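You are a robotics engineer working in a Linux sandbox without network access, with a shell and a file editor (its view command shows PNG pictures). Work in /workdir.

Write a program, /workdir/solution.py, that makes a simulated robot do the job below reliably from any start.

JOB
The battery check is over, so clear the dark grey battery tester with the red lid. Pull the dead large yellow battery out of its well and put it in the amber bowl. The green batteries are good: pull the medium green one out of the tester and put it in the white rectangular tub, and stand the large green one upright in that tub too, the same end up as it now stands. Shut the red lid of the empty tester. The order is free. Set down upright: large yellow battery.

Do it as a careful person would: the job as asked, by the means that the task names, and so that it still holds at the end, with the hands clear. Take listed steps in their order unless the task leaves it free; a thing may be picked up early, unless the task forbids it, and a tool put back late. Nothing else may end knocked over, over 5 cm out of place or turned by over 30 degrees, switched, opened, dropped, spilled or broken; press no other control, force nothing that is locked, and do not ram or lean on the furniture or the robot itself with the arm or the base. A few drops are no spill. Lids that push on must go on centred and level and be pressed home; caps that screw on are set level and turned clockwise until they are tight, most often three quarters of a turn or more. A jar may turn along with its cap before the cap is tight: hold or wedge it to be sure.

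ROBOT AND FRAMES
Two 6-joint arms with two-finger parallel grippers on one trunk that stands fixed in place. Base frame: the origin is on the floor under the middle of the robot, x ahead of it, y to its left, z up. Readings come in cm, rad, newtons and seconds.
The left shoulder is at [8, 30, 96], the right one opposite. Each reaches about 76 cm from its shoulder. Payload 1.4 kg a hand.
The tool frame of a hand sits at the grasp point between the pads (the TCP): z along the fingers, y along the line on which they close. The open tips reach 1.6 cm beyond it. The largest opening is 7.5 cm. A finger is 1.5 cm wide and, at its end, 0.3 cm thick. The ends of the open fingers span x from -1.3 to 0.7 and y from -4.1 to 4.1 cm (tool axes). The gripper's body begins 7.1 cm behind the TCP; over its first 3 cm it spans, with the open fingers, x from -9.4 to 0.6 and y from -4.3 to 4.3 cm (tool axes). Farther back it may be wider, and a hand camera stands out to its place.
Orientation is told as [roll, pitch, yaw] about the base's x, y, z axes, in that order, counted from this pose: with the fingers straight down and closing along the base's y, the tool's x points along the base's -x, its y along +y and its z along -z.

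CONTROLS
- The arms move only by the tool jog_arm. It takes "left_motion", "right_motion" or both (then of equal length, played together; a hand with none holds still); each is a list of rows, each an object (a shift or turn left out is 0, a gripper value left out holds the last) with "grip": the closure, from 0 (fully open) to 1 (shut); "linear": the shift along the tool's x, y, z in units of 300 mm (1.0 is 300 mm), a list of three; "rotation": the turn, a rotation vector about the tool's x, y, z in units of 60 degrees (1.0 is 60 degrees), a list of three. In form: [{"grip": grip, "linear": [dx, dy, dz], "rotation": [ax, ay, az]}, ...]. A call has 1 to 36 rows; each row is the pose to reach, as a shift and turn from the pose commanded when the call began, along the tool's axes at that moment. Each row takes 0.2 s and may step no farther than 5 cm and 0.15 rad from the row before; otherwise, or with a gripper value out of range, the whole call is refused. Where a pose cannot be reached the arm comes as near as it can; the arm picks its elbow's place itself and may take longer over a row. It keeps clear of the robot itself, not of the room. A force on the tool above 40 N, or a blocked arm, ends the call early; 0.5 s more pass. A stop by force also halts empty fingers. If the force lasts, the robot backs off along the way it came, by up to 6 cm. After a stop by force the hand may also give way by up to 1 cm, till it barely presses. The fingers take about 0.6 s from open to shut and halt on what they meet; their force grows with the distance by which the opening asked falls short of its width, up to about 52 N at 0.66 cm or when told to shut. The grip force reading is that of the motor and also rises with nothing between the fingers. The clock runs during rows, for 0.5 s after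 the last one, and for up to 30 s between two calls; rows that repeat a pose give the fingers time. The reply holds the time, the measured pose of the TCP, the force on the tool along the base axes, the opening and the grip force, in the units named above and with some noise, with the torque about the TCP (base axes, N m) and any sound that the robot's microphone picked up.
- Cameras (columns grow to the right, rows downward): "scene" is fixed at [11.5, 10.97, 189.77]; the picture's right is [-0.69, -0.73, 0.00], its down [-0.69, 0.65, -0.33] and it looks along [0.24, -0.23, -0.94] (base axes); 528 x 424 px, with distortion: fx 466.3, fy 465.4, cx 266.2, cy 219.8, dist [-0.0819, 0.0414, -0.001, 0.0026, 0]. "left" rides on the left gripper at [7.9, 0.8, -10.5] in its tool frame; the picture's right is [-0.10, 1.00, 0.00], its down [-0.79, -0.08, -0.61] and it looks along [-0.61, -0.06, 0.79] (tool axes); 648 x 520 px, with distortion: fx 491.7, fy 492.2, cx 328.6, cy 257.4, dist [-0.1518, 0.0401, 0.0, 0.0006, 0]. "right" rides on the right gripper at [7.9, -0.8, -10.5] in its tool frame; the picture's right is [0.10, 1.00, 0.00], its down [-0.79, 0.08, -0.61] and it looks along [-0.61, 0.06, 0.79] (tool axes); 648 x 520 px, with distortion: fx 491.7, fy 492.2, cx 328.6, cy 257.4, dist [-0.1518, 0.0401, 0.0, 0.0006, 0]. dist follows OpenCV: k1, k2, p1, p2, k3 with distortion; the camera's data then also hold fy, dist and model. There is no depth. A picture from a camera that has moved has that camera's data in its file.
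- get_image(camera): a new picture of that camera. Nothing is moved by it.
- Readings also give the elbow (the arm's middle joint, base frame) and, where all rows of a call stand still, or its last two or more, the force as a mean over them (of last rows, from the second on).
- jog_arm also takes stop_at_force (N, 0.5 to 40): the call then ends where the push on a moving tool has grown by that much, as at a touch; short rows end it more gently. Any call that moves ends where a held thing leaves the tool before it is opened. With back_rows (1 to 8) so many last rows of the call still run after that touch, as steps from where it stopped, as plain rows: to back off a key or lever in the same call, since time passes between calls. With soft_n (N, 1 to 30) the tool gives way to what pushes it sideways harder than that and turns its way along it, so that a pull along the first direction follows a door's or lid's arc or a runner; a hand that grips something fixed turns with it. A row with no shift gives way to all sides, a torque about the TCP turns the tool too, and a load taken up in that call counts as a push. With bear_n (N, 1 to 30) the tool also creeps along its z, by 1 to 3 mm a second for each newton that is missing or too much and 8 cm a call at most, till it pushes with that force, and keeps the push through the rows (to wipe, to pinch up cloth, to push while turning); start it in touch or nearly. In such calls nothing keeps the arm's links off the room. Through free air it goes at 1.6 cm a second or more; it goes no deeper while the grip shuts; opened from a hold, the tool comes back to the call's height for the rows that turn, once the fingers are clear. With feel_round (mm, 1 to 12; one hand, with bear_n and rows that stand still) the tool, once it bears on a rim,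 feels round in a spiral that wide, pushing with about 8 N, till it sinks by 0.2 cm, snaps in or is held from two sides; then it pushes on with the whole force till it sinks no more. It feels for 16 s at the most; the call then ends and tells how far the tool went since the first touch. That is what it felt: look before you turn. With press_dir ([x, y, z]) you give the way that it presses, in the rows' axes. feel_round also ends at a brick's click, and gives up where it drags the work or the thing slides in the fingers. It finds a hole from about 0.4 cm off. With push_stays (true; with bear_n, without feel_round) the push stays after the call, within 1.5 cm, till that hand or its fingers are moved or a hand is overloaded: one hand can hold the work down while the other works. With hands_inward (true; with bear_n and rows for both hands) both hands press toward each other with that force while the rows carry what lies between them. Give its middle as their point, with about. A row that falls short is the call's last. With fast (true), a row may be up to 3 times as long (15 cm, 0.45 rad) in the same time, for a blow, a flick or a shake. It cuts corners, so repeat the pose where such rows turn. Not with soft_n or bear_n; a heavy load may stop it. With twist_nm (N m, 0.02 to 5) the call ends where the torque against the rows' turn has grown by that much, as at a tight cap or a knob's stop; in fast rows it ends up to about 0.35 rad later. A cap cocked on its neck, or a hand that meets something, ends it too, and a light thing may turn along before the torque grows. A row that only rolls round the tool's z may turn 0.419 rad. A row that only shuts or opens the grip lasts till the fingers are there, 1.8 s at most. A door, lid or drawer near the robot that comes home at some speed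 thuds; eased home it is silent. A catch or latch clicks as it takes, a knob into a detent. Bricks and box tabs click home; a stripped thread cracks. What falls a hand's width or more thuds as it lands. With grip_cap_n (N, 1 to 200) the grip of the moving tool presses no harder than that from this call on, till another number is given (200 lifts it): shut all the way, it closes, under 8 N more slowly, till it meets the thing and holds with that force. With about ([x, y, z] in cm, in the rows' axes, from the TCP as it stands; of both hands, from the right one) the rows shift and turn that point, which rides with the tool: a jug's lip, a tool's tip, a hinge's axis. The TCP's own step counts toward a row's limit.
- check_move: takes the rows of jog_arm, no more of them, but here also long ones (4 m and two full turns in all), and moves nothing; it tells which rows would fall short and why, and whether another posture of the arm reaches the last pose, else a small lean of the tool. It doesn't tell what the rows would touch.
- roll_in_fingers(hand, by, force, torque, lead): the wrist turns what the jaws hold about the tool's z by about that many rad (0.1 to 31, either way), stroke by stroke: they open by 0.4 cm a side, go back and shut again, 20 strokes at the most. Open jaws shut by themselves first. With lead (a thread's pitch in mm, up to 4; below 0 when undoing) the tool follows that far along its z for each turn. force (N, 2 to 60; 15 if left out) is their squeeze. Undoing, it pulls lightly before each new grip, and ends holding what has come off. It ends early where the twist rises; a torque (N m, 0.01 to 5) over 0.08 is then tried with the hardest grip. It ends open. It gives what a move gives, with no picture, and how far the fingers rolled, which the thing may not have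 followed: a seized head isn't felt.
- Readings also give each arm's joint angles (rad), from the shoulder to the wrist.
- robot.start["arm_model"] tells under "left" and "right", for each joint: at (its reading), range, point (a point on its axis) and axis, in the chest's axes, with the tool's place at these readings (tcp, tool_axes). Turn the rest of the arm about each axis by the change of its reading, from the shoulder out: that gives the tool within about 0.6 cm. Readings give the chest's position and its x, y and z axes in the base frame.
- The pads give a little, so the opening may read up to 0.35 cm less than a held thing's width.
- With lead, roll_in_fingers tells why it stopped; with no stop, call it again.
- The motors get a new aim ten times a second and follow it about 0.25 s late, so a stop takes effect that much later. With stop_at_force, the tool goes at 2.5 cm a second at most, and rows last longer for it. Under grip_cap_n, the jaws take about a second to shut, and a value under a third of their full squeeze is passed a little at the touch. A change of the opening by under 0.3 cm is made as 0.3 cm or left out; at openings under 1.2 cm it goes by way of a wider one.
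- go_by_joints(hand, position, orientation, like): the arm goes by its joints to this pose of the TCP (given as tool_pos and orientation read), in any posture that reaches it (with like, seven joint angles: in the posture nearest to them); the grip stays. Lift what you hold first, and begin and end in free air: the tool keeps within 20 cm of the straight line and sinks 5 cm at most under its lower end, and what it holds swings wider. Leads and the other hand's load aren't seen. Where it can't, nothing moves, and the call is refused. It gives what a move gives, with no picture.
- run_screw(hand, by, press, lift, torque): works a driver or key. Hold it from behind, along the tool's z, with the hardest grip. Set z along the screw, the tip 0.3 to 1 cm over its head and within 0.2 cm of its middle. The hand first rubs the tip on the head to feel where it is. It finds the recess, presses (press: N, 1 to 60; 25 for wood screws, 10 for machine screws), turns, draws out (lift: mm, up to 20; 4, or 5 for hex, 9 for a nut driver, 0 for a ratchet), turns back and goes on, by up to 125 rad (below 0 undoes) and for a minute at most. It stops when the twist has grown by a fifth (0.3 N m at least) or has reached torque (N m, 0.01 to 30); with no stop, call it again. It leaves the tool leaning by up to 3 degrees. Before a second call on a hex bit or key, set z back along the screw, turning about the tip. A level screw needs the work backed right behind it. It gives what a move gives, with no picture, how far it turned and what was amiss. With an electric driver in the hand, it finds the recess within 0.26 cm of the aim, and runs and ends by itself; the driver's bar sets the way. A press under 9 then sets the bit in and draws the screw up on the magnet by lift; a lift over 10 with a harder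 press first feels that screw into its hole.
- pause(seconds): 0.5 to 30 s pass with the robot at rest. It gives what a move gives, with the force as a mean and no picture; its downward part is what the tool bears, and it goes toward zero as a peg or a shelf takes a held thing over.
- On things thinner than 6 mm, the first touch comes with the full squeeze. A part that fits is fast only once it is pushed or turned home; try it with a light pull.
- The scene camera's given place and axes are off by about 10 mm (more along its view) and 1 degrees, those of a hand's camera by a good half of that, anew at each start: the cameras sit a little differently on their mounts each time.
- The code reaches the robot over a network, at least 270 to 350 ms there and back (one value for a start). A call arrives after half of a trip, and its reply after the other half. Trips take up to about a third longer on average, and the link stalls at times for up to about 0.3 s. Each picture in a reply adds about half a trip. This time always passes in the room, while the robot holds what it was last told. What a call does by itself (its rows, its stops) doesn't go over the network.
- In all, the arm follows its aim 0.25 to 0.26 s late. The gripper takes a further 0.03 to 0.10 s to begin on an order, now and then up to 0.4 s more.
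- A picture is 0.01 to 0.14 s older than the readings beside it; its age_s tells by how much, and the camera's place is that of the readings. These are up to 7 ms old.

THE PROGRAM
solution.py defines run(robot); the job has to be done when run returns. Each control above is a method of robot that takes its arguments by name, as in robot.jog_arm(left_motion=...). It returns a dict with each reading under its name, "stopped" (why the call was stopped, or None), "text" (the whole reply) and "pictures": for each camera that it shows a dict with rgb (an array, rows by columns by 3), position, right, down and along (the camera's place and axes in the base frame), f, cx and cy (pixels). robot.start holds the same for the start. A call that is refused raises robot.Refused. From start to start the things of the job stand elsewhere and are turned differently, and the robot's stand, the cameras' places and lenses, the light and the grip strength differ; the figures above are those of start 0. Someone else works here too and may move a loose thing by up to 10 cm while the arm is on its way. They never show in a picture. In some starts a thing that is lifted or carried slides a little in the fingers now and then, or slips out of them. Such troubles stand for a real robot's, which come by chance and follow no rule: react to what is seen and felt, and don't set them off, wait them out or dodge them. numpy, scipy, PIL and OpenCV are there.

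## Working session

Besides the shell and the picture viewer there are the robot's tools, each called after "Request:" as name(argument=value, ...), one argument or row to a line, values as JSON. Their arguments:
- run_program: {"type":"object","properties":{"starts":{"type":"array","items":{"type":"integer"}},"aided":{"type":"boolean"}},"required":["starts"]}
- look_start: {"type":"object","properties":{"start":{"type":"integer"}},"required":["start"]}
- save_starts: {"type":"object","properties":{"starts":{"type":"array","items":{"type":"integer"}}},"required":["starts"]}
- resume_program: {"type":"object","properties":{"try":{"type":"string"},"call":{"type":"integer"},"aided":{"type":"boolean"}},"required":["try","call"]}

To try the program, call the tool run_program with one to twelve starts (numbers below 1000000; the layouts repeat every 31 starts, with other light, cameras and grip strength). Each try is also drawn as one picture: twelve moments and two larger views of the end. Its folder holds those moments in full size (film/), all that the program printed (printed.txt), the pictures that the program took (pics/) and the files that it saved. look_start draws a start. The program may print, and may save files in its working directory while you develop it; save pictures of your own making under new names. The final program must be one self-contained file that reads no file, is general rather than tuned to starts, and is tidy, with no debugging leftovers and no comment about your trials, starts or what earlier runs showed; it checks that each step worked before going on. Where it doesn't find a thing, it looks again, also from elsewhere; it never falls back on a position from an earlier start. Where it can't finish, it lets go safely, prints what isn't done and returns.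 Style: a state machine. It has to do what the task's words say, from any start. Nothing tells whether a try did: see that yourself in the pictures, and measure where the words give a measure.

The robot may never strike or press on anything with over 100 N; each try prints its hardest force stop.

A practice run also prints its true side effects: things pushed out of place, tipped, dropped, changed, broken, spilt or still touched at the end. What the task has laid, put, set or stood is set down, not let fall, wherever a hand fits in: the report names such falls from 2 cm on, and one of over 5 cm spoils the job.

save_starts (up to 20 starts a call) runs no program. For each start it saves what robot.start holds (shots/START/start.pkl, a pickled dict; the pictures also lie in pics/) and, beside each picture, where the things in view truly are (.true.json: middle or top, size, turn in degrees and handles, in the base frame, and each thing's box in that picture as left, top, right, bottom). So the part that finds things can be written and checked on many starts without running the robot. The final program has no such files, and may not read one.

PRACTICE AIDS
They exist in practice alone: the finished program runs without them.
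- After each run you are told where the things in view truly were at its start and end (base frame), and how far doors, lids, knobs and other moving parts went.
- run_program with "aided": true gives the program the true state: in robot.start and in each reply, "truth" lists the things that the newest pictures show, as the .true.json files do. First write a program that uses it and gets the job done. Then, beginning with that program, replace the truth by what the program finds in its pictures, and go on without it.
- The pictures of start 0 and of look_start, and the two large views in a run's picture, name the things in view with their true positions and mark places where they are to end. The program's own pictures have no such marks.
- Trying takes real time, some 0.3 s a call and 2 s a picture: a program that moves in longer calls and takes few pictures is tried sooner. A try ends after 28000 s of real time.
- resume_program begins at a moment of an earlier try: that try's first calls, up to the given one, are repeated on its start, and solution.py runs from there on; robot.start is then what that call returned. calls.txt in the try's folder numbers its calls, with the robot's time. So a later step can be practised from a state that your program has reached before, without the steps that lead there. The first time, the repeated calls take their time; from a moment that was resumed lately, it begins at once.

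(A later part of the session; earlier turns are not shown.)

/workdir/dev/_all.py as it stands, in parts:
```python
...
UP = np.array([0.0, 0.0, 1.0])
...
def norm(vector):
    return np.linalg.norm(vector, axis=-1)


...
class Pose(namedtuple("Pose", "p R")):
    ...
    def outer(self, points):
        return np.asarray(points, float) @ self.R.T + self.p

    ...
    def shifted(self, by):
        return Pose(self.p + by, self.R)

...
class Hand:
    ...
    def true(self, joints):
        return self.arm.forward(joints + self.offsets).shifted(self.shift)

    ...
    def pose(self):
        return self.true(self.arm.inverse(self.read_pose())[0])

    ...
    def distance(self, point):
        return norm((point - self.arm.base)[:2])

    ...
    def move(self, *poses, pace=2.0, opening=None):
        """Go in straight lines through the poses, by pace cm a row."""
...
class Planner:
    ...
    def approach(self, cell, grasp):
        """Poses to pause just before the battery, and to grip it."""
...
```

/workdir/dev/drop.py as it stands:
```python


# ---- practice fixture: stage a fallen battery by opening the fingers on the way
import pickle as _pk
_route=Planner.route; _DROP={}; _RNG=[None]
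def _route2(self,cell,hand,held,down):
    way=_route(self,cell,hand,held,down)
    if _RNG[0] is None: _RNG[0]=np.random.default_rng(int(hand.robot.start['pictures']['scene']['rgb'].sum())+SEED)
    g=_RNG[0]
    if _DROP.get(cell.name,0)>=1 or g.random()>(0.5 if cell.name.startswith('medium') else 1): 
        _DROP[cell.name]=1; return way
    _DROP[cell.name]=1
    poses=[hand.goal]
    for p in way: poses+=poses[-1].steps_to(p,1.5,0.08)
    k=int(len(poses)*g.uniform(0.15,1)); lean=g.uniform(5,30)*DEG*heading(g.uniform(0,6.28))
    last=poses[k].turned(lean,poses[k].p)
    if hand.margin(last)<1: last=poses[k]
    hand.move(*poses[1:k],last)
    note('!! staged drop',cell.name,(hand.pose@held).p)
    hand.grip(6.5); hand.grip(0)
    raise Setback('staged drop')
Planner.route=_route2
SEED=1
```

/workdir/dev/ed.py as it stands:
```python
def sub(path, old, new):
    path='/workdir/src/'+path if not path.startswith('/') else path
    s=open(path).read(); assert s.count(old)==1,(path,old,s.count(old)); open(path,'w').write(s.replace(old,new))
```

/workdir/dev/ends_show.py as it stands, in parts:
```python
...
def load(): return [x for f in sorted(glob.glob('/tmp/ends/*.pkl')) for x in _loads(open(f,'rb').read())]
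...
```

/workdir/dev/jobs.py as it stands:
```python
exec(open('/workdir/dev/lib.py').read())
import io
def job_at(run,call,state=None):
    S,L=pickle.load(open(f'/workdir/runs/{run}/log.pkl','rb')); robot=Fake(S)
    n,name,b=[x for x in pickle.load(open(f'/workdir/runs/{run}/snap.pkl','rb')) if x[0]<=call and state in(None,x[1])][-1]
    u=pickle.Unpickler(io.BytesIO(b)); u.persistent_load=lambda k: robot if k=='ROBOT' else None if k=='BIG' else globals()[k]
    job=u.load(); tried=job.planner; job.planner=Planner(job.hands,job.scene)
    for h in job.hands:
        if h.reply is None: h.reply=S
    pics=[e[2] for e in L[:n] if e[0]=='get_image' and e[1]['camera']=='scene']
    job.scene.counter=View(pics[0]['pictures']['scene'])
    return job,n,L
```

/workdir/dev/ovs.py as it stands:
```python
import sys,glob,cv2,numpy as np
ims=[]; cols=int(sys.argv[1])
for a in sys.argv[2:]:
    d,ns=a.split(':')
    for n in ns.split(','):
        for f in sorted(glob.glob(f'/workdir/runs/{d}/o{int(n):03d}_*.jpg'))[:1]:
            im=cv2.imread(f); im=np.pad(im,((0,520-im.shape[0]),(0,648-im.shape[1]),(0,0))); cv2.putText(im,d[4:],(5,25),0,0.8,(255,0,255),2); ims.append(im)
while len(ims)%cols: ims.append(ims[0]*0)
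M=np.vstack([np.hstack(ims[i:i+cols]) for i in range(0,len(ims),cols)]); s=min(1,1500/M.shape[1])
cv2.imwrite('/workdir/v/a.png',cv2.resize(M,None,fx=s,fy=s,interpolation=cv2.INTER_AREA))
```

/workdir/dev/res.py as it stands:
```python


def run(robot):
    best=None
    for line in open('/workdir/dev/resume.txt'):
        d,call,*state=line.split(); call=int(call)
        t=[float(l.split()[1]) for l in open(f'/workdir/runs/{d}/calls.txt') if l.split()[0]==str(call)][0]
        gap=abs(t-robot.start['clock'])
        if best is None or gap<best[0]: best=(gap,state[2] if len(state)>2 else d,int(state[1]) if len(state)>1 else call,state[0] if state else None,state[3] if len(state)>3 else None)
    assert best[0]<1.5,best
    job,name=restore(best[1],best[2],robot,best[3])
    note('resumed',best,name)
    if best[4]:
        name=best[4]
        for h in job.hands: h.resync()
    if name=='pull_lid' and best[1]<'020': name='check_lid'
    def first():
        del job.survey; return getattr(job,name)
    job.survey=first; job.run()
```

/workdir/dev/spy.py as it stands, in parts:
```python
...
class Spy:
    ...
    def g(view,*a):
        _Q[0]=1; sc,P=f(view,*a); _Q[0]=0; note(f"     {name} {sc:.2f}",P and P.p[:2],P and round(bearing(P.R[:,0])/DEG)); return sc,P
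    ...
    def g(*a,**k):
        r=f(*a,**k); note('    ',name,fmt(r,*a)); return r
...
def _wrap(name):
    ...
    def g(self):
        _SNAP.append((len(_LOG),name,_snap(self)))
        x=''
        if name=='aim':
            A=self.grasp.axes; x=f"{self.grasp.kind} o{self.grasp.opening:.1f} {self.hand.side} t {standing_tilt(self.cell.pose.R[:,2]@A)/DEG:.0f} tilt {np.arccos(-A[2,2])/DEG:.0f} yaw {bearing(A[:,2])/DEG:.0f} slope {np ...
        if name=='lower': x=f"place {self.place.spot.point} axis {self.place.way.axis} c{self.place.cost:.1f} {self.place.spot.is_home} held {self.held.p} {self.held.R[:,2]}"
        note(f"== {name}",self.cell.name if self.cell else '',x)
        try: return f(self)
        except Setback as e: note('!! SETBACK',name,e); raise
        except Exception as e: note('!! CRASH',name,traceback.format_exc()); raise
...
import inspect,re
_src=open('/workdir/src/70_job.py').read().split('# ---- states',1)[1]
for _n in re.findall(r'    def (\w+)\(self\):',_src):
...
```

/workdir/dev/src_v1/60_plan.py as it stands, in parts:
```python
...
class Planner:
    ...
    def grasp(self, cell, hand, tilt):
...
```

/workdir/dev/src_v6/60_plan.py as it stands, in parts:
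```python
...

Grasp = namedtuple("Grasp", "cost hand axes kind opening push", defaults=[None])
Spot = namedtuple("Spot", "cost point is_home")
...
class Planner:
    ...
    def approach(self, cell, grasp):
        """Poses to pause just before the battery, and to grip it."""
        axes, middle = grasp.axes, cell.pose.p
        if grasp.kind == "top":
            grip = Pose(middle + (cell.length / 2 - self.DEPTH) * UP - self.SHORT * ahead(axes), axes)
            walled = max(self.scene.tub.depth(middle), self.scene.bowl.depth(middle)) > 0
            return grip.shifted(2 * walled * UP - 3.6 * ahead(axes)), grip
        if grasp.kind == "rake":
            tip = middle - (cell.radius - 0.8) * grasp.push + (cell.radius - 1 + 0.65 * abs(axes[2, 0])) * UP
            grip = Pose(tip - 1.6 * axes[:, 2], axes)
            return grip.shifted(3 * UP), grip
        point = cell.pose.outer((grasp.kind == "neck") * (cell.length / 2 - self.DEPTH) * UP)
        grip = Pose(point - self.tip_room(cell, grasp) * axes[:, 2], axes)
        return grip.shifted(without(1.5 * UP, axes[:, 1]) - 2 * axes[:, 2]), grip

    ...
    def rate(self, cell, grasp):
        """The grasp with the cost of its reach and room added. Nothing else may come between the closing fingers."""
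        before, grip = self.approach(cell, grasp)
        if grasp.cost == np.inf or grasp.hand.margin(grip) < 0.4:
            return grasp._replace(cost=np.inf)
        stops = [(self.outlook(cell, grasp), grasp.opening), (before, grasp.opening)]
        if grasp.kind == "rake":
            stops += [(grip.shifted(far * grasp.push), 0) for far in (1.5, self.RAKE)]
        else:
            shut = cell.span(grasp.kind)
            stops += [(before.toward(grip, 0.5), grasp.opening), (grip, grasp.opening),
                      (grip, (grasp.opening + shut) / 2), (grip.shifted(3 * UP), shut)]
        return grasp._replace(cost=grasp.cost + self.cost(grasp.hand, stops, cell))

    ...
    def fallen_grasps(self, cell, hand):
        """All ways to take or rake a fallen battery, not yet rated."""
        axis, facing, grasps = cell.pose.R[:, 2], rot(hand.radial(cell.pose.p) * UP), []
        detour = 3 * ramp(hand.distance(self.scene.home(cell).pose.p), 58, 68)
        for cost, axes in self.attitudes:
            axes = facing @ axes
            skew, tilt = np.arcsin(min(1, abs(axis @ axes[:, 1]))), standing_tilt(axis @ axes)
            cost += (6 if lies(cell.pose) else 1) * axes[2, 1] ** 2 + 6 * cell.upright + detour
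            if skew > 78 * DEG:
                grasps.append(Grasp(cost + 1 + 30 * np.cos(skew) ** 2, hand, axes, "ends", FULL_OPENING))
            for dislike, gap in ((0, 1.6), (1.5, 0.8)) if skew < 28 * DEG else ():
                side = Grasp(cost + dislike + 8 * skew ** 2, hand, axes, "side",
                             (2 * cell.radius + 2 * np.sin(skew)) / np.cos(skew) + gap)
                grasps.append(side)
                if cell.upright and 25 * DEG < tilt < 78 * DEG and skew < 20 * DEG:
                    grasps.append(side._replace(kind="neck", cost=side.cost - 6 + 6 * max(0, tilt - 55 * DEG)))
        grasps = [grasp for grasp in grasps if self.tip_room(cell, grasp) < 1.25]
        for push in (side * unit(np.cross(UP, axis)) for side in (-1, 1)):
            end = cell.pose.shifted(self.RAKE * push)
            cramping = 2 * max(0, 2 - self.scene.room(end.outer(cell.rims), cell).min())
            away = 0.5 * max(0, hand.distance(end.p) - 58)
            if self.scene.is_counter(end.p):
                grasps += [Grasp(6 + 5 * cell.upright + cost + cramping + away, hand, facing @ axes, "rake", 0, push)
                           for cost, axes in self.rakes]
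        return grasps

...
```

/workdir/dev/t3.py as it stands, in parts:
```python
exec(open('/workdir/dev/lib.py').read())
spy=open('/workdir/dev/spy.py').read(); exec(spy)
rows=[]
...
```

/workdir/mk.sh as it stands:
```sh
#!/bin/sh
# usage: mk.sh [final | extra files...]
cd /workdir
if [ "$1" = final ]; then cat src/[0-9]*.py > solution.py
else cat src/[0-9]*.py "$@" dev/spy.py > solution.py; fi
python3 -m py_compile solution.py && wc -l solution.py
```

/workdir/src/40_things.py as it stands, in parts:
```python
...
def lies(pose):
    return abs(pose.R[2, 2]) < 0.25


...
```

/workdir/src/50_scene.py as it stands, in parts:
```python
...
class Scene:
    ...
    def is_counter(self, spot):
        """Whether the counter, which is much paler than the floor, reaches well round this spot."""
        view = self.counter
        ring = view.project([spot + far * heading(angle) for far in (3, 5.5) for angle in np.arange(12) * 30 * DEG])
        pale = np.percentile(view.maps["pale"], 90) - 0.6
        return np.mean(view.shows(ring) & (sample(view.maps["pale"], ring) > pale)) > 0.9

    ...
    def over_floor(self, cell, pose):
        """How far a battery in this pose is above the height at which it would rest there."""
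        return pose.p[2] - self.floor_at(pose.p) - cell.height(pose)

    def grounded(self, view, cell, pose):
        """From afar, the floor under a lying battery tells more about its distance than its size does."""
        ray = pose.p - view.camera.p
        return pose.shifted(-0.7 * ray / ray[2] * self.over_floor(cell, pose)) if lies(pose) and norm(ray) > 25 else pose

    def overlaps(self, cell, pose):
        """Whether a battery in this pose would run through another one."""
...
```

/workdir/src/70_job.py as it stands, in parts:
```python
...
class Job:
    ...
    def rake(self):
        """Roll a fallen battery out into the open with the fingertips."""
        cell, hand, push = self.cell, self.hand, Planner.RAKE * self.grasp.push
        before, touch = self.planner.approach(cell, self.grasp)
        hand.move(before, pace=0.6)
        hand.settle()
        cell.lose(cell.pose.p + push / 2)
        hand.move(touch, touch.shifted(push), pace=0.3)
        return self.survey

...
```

```bash
cd /workdir && cat > dev/t8.py <<'EOF'
exec(open('/workdir/dev/jobs.py').read())
run=sys.argv[1]
for n,s,_ in pickle.load(open(f'/workdir/runs/{run}/snap.pkl','rb')):
    if s!='rake': continue
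    job,n,L=job_at(run,n,'rake'); cell=job.cell; h=job.hand; g=job.grasp
    b,t=job.planner.approach(cell,g)
    print('rake',n,'cell',cell.pose.p,cell.pose.R[:,2],'push',g.push,'tip plan',t.outer([0,0,1.6]),'axes x',g.axes[:,0],'y',g.axes[:,1],'z',g.axes[:,2])
    for k in range(n,n+7):
        if L[k][0]!='jog_arm': break
        h.reply=L[k][2]; print('    ',k+1,'tip',h.pose.outer([0,0,1.6]),'rel',h.pose.outer([0,0,1.6])-cell.pose.p)
EOF
python3 dev/t8.py 064_start22; python3 dev/ovs.py 3 064_start22:11,27,43,60,75; grep -n "pic " runs/064_start22/log.txt | head -20
```

```text
rake 12 cell [66.39  4.55 92.68] [ 0.99 -0.17  0.03] push [-0.17 -0.99  0.  ] tip plan [66.47  5.01 93.22] axes x [-0.6  -0.68 -0.41] y [-0.26  0.66 -0.71] z [ 0.75 -0.32 -0.57]
     13 tip [66.71  5.   96.96] rel [0.32 0.45 4.28]
     14 tip [66.62  4.98 96.69] rel [0.22 0.43 4.01]
     15 tip [66.55  4.99 96.31] rel [0.16 0.45 3.64]
     16 tip [65.97  0.71 93.55] rel [-0.42 -3.84  0.88]
     17 tip [64.51  1.14 98.34] rel [-1.89 -3.41  5.66]
     18 tip [ 61.88   2.57 105.59] rel [-4.51 -1.98 12.91]
     19 tip [ 26.35  44.38 107.34] rel [-40.04  39.83  14.66]
rake 28 cell [66.25  4.37 92.67] [ 0.98 -0.18  0.03] push [-0.15 -0.99  0.  ] tip plan [66.32  4.83 92.94] axes x [-0.4  -0.92 -0.  ] y [-0.59  0.25 -0.77] z [ 0.7  -0.3  -0.64]
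     29 tip [66.37  4.85 96.17] rel [0.13 0.48 3.5 ]
     30 tip [66.42  4.8  96.26] rel [0.18 0.44 3.59]
     31 tip [66.44  4.8  96.04] rel [0.2  0.43 3.37]
     32 tip [66.44  4.81 95.99] rel [0.2  0.45 3.32]
     33 tip [65.87  0.36 93.22] rel [-0.38 -4.01  0.55]
     34 tip [64.51  0.92 97.78] rel [-1.74 -3.45  5.11]
     35 tip [ 61.82   2.3  105.64] rel [-4.43 -2.07 12.97]
rake 44 cell [66.68  4.46 92.66] [ 0.98 -0.18  0.02] push [-0.17 -0.98  0.  ] tip plan [66.76  4.92 93.19] axes x [ 0.08  0.91 -0.41] y [0.65 0.26 0.71] z [ 0.75 -0.33 -0.57]
     45 tip [66.7   4.89 96.36] rel [0.03 0.43 3.71]
     46 tip [66.98  4.91 96.39] rel [0.31 0.45 3.73]
     47 tip [66.87  4.74 96.23] rel [0.19 0.29 3.58]
     48 tip [66.85  4.85 96.15] rel [0.18 0.39 3.49]
     49 tip [66.73  0.8  94.41] rel [ 0.05 -3.66  1.75]
     50 tip [64.87  1.   97.91] rel [-1.81 -3.46  5.25]
     51 tip [ 62.27   2.32 105.38] rel [-4.41 -2.14 12.72]
rake 61 cell [64.96  0.94 92.65] [ 0.7  -0.72  0.  ] push [-0.73 -0.69  0.  ] tip plan [65.31  1.27 92.92] axes x [ 0.46 -0.89 -0.  ] y [-0.57 -0.29 -0.77] z [ 0.68  0.35 -0.64]
     62 tip [65.5   1.59 97.23] rel [0.54 0.64 4.58]
     63 tip [65.53  1.41 96.47] rel [0.56 0.47 3.82]
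     64 tip [65.35  1.29 96.02] rel [0.39 0.34 3.37]
     65 tip [62.61 -1.4  94.36] rel [-2.35 -2.35  1.71]
     66 tip [60.87 -2.45 98.43] rel [-4.1  -3.39  5.78]
     67 tip [ 58.25  -3.86 105.83] rel [-6.72 -4.81 13.18]
     68 tip [ 26.49 -44.14 107.33] rel [-38.48 -45.08  14.68]
rake 76 cell [62.8  -0.42 92.27] [ 0.5  -0.87  0.06] push [-0.84 -0.55  0.  ] tip plan [63.19 -0.16 93.  ] axes x [-0.67  0.22 -0.71] y [-0.13  0.9   0.41] z [ 0.73  0.37 -0.57]
     77 tip [63.31 -0.   96.31] rel [0.51 0.41 4.04]
     78 tip [63.51  0.02 96.49] rel [0.71 0.44 4.22]
     79 tip [63.2  -0.08 96.05] rel [0.4  0.34 3.79]
     80 tip [60.16 -2.31 94.29] rel [-2.64 -1.89  2.02]
     81 tip [58.38 -3.24 98.27] rel [-4.42 -2.82  6.  ]
     82 tip [ 55.53  -4.65 105.7 ] rel [-7.27 -4.23 13.43]
     83 tip [ 26.21 -44.26 107.34] rel [-36.59 -43.84  15.07]
8:[5] pic scene bowl[65.7, 34.3, 93.6] large[60.5, -21.3, 94.8] large[66.5, 33.5, 95.0] lid[70.0, 15.3, 101.3]a100.0 medium[65.6, 3.5, 92.7]t90 tub[56.4, -19.6, 93.4]
15:[6] pic scene 
18:[8] pic left tester[65.8, 15.1, 95.0]
35:[11] pic left 
48:[20] pic scene medium[65.6, 3.5, 92.6]t90
55:[21] pic scene 
58:[23] pic left 
76:[27] pic left 
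90:[37] pic scene medium[65.7, 3.5, 92.6]t90
97:[38] pic scene 
100:[40] pic left 
117:[43] pic left 
131:[53] pic scene medium[64.3, 0.1, 92.7]t90
138:[54] pic scene 
141:[56] pic left 
159:[60] pic right 
172:[69] pic scene medium[62.0, -1.5, 92.6]t90
179:[70] pic scene 
182:[72] pic right 
199:[75] pic right 
```

View /workdir/v/a.png

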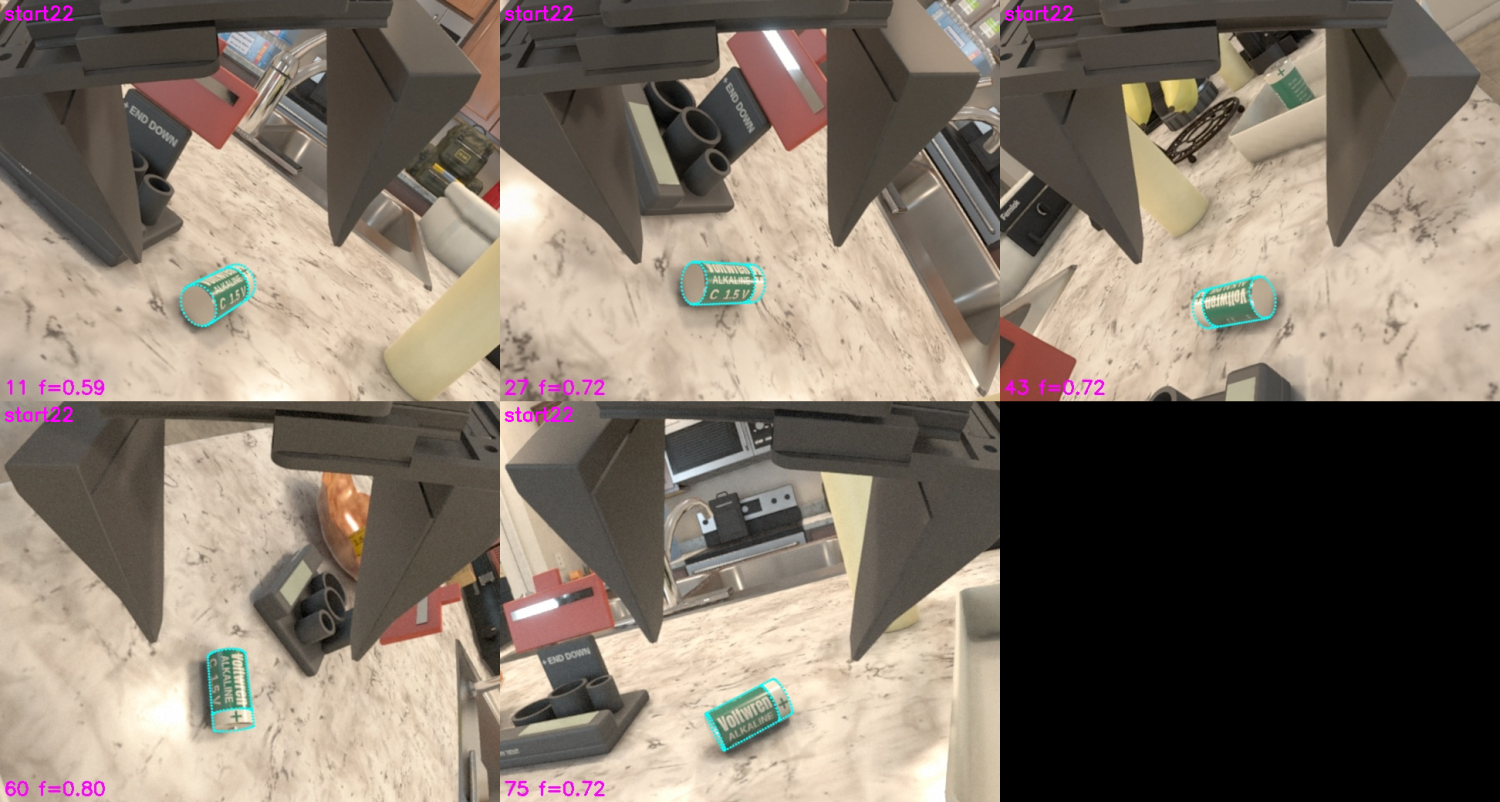

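```bash
cd /workdir && python3 - <<'EOF'
import sys; sys.path.insert(0,'/workdir/dev')
from ed import sub
sub('60_plan.py','"cost hand axes kind opening push", defaults=[None])','"cost hand axes kind opening push run_up", defaults=[None, 0])')
sub('60_plan.py','''            tip = middle - (cell.radius - 0.8) * grasp.push + (cell.radius - 1 + 0.65 * abs(axes[2, 0])) * UP
''','''            tip = middle - (cell.radius + grasp.run_up) * grasp.push + (cell.radius - 1.6 + 0.65 * abs(axes[2, 0])) * UP
''')
sub('60_plan.py','''for far in (1.5, self.RAKE)]''','''for far in (1.5 * (grasp.run_up < 0), self.RAKE)]''')
sub('60_plan.py','''            away = 0.5 * max(0, hand.distance(end.p) - 58)
            if self.scene.is_counter(end.p):
                grasps += [Grasp(6 + 5 * cell.upright + cost + cramping + away, hand, facing @ axes, "rake", 0, push)
                           for cost, axes in self.rakes]
''','''            dislike = 4.5 + 5 * cell.upright + cramping + 0.5 * max(0, hand.distance(end.p) - 58)
            if self.scene.is_counter(end.p):
                grasps += [Grasp(cost + dislike + 2 * (run_up < 0), hand, facing @ axes, "rake", 0, push, run_up)
                           for (cost, axes), run_up in product(self.rakes, (1.0, -0.7))]
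''')
sub('70_job.py','''        hand.move(touch, touch.shifted(push), pace=0.3)
''','''        hand.move(touch, pace=0.3)
        hand.move(touch.shifted(push), pace=0.3)
''')
sub('50_scene.py','''        ray = pose.p - view.camera.p
        return pose.shifted(-0.7 * ray / ray[2] * self.over_floor(cell, pose)) if lies(pose) and norm(ray) > 25 else pose
''','''        ray = pose.p - view.camera.p
        share = 0.7 if lies(pose) and norm(ray) > 25 else 0
        return pose.shifted(-share * self.over_floor(cell, pose) * ray / min(ray[2], -1))
''')
s=open('/workdir/dev/spy.py').read()
s=s.replace('''{self.grasp.kind} o{self.grasp.opening:.1f}''','''{self.grasp.kind} o{self.grasp.opening:.1f} ru{self.grasp.run_up} push {self.grasp.push}''')
open('/workdir/dev/spy.py','w').write(s)
EOF
./mk.sh dev/res.py; awk 'length>120' src/*
```

```text
2175 solution.py
```

Request:
resume_program(
  try="056_start22",
  call=118,
  aided=true,
)

```text
start 22: the program ran to its end; ended at 450 s after 112 calls; force stops 0; side effects: none; picture: runs/065_start22/film.png
truly, at the start (base frame, cm): large battery middle [67.0, 18.4, 95.6], turned -90.0 degrees; amber bowl middle [65.7, 34.3, 93.6], turned -100.0 degrees; medium battery middle [67.0, 14.2, 96.2], turned -90.0 degrees; battery tub middle [56.4, -19.6, 93.4], turned 159.0 degrees; large battery middle [47.6, 10.7, 94.4], turned 9.0 degrees; battery tester lid middle [70.4, 15.0, 101.3], turned to 100.0 degrees (shut 0.0, open 100.0); battery tester middle [66.2, 15.0, 95.0], turned -90.0 degrees; headlamp head middle [61.0, -53.9, 95.0], turned to 0.0 degrees (shut 0.0, open 60.0); headlamp switch middle [61.7, -54.0, 98.2], slid to -0.0 (shut 0.0, open 0.2); led candle middle [74.1, 52.4,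 99.4], turned 10.0 degrees; headlamp middle [65.4, -54.4, 95.8], turned -96.0 degrees
truly, at the end (base frame, cm): large battery middle [66.5, 33.5, 95.0], turned -74.0 degrees; amber bowl middle [65.7, 34.3, 93.6], turned -100.0 degrees; medium battery middle [55.1, -19.2, 93.1], turned -75.0 degrees; battery tub middle [56.4, -19.6, 93.4], turned 159.0 degrees; large battery middle [60.5, -21.3, 94.8], turned -3.0 degrees; battery tester lid middle [67.3, 15.2, 99.2], turned to -0.0 degrees (shut 0.0, open 100.0); headlamp switch middle [61.7, -54.0, 98.2], slid to -0.0 (shut 0.0, open 0.2); headlamp head middle [61.0, -53.9, 95.0], turned to 0.0 degrees (shut 0.0, open 60.0); tail cap middle [60.5, -70.7, 107.2], turned -160.0 degrees; short flashlight switch middle [59.9, -68.9, 95.8], slid to -0.0 (shut 0.0, open 0.2); headlamp middle [65.4, -54.4, 95.8], turned -96.0 degrees
truly, parts that move: battery tester lid turns from 0 (shut) to 100 (open) degrees: 100 at the start, -0 to 100 on the way, -0 at the end; headlamp head turns from 0 (shut) to 60 (open) degrees: 0 at the start, 0 to 0 on the way, 0 at the end; headlamp switch slides from 0 (shut) to 2 (open) mm: -0 at the start, -0 to -0 on the way, -0 at the end; short flashlight switch slides from 0 (shut) to 2 (open) mm: -0 at the start, -0 to -0 on the way, -0 at the end; tap lever turns from 0 (shut) to 35 (open) degrees: 0 at the start, 0 to 0 on the way, 0 at the end; two-way radio weather key slides from 0 (shut) to 2 (open) mm: -0 at the start, -0 to -0 on the way, -0 at the end; two-way radio talk key slides from 0 (shut) to 2 (open) mm: -0 at the start, -0 to -0 on the way, -0 at the end; two-way radio power knob turns from 0 (shut) to 240 (open) degrees: 0 at the start, 0 to 0 on the way,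 0 at the end
The job is done.
```

```bash
cd /workdir && grep '^== \(aim\|lower\|rake\)\|!!\|medium\[\|plan' runs/065_start22/log.txt | cut -c1-200; grep -A7 "== rake" runs/065_start22/log.txt | grep "read=\|rake" | cut -c1-150; python3 - <<'EOF'
import json
for n in range(25):
    T=json.load(open(f'/workdir/shots/{n}/pics/000_scene.true.json'))['things']
    g=lambda k:[t['centre'][:2] for t in T if t['name']==k]
    print(n,'lid',g('battery tester lid'),'tub',g('battery tub'),'bowl',g('amber bowl'),'large',g('large battery'))
EOF
```

```text
[5] pic scene bowl[65.7, 34.3, 93.6] large[60.5, -21.3, 94.8] large[66.5, 33.5, 95.0] lid[70.0, 15.3, 101.3]a100.0 medium[65.6, 3.5, 92.7]t90 tub[56.4, -19.6, 93.4]
     plan ('medium green battery', ('left', 'rake', 10.2))
== aim medium green battery rake o0.0 ru1.0 push [-0.16 -0.99  0.  ] left t 172 tilt 55 yaw -23 slope 45 skew 40 at [67.07  3.9  92.52] up [ 0.98 -0.16  0.07]
== rake medium green battery 
[23] pic scene medium[65.1, -0.4, 92.6]t90
     plan ('medium green battery', ('right', 'rake', 8.8))
== aim medium green battery rake o0.0 ru1.0 push [-0.16 -0.99  0.  ] right t 43 tilt 55 yaw 27 slope -55 skew 31 at [65.37 -0.23 92.54] up [-0.98  0.16 -0.06]
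     plan ('medium green battery', ('right', 'rake', 8.6))
== aim medium green battery rake o0.0 ru1.0 push [-0.23 -0.97  0.  ] right t -133 tilt 55 yaw 27 slope -55 skew 29 at [65.78  0.29 92.76] up [ 0.97 -0.23  0.05]
== rake medium green battery 
[45] pic scene medium[63.9, -3.9, 92.6]t90
     plan ('medium green battery', ('right', 'side', 4.9))
== aim medium green battery side o4.4 ru0 push None right t 140 tilt 53 yaw -1 slope 6 skew 6 at [64.97 -3.54 92.77] up [ 0.98 -0.22  0.03]
[67] pic right medium[62.8, -4.4, 95.2]t91
[68] pic scene medium[62.8, -4.4, 95.3]t91
[70] pic right medium[54.5, -19.0, 99.2]t95
== lower medium green battery place [ 54.87 -18.07  91.8 ] axis [ 0.96  0.24 -0.12] c1.0 True held [ 0.22 -0.    1.21] [-0.62 -0.    0.79]
[83] pic right medium[55.1, -19.2, 93.1]t90
== rake medium green battery 
[13] l t=236 n=3 read=[66.16  6.07 96.1 ] F=[-8.4  4.1 -0.4] w=0.0 gf=39.3  
[14] l t=237 n=1 read=[66.24  6.   96.06] F=[0.3 0.1 1. ] w=0.0 gf=38.9  
[15] l t=238 n=1 read=[66.25  6.07 95.69] F=[-7.3  2.7 -1. ] w=0.0 gf=39.4  
[16] l t=239 n=1 read=[66.2   6.07 95.66] F=[ 4.  -2.8  2.9] w=0.0 gf=39.1  
[17] l t=240 n=1 read=[66.06  6.12 95.3 ] F=[ 1.6 -0.2  1.2] w=0.0 gf=38.7  
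[18] l t=243 n=10 read=[66.13  6.04 92.59] F=[-1.9  1.8  2.2] w=0.0 gf=39.6  
[19] l t=247 n=15 read=[65.68  1.92 93.12] F=[-2.1  2.  -0.1] w=0.0 gf=39.4  
== rake medium green battery 
[36] r t=291 n=3 read=[66.16  0.62 95.92] F=[-7.6 -4.8 -1.4] w=0.0 gf=36.3  
[37] r t=292 n=1 read=[66.04  0.43 94.97] F=[-12.2  -8.   -1.9] w=0.0 gf=36.6  
[38] r t=293 n=1 read=[65.95  0.32 94.73] F=[-5.7 -3.5 -1.1] w=0.0 gf=36.5  
[39] r t=294 n=1 read=[65.99  0.23 94.58] F=[6.8 5.1 2.1] w=0.0 gf=36.2  
[40] r t=298 n=11 read=[66.12  0.45 92.51] F=[-1.3 -0.8  2.6] w=0.0 gf=36.7  
[41] r t=302 n=15 read=[65.33 -3.43 92.77] F=[4.5 4.4 0.9] w=0.0 gf=36.9  
0 lid [[55.4, -10.0]] tub [[44.2, -32.2]] bowl [[51.6, 9.9]] large [[52.0, -6.6], [39.8, -19.0]]
1 lid [[70.4, 15.0]] tub [[58.6, -10.3]] bowl [[66.9, 36.1]] large [[67.0, 18.4], [49.9, 5.0]]
2 lid [[70.4, 15.0]] tub [[58.0, -15.6]] bowl [[57.0, 40.9]] large [[67.0, 18.4], [54.0, 14.0]]
3 lid [[70.4, 15.0]] tub [[60.8, -12.8]] bowl [[60.0, 37.0]] large [[67.0, 18.4], [54.0, 11.7]]
4 lid [[70.4, 15.0]] tub [[60.2, -13.8]] bowl [[65.9, 33.1]] large [[67.0, 18.4], [55.6, 10.9]]
5 lid [[70.4, 5.0]] tub [[57.2, -17.0]] bowl [[54.7, 30.0]] large [[67.0, 8.4], [50.0, 3.9]]
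6 lid [[70.4, 15.0]] tub [[55.5, -17.0]] bowl [[55.7, 35.9]] large [[67.0, 18.4], [48.6, 14.5]]
7 lid [[60.4, -5.0]] tub [[48.2, -32.5]] bowl [[46.0, 17.2]] large [[57.0, -1.6], [37.7, -15.0]]
8 lid [[70.4, 15.0]] tub [[59.5, -5.4]] bowl [[67.7, 34.8]] large [[67.0, 18.4], [48.2, 14.8]]
9 lid [[60.4, 5.0]] tub [[47.3, -16.2]] bowl [[44.1, 32.8]] large [[57.0, 8.4], [41.4, 9.5]]
10 lid [[70.4, 15.0]] tub [[57.5, -5.2]] bowl [[55.7, 39.6]] large [[67.0, 18.4], [54.4, 18.2]]
11 lid [[55.4, 0.0]] tub [[42.7, -32.5]] bowl [[45.1, 21.0]] large [[52.0, 3.4], [50.6, -12.3]]
12 lid [[70.4, 15.0]] tub [[59.9, -11.5]] bowl [[59.8, 36.2]] large [[67.0, 18.4], [53.4, 16.3]]
13 lid [[70.4, -15.0]] tub [[59.3, -38.1]] bowl [[58.9, 18.9]] large [[67.0, -11.6], [48.0, -21.0]]
14 lid [[70.4, -5.0]] tub [[52.0, -26.8]] bowl [[55.4, 21.3]] large [[67.0, -1.6], [47.6, -8.9]]
15 lid [[70.4, 15.0]] tub [[57.5, -13.4]] bowl [[65.4, 34.7]] large [[67.0, 18.4], [50.3, 2.4]]
16 lid [[55.4, 10.0]] tub [[38.6, -20.2]] bowl [[49.4, 32.0]] large [[52.0, 13.4], [43.2, 9.0]]
17 lid [[55.4, 0.0]] tub [[42.0, -29.1]] bowl [[38.9, 27.3]] large [[52.0, 3.4], [48.0, -13.2]]
18 lid [[60.4, 5.0]] tub [[42.8, -17.9]] bowl [[57.1, 23.2]] large [[57.0, 8.4], [45.4, 2.7]]
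19 lid [[70.4, 15.0]] tub [[57.4, -16.7]] bowl [[65.1, 34.1]] large [[67.0, 18.4], [54.1, 6.6]]
20 lid [[70.4, 15.0]] tub [[56.6, -17.4]] bowl [[67.1, 34.3]] large [[67.0, 18.4], [58.5, 7.2]]
21 lid [[55.4, 10.0]] tub [[39.7, -24.9]] bowl [[46.3, 32.0]] large [[52.0, 13.4], [46.1, -6.0]]
22 lid [[70.4, 15.0]] tub [[56.4, -19.6]] bowl [[65.7, 34.3]] large [[67.0, 18.4], [47.6, 10.7]]
23 lid [[55.4, 10.0]] tub [[44.2, -8.8]] bowl [[51.6, 28.3]] large [[52.0, 13.4], [36.3, 16.3]]
24 lid [[70.4, 15.0]] tub [[54.6, -16.4]] bowl [[70.3, 33.7]] large [[67.0, 18.4], [49.2, -0.8]]
```

```bash
cd /workdir && sed -i "s/g.random()>(0.5 if cell.name.startswith('medium') else 1)/g.random()>(1 if cell.name.startswith('medium') else 0.6)/" dev/drop.py && ./mk.sh dev/drop.py
```

```text
2179 solution.py
```

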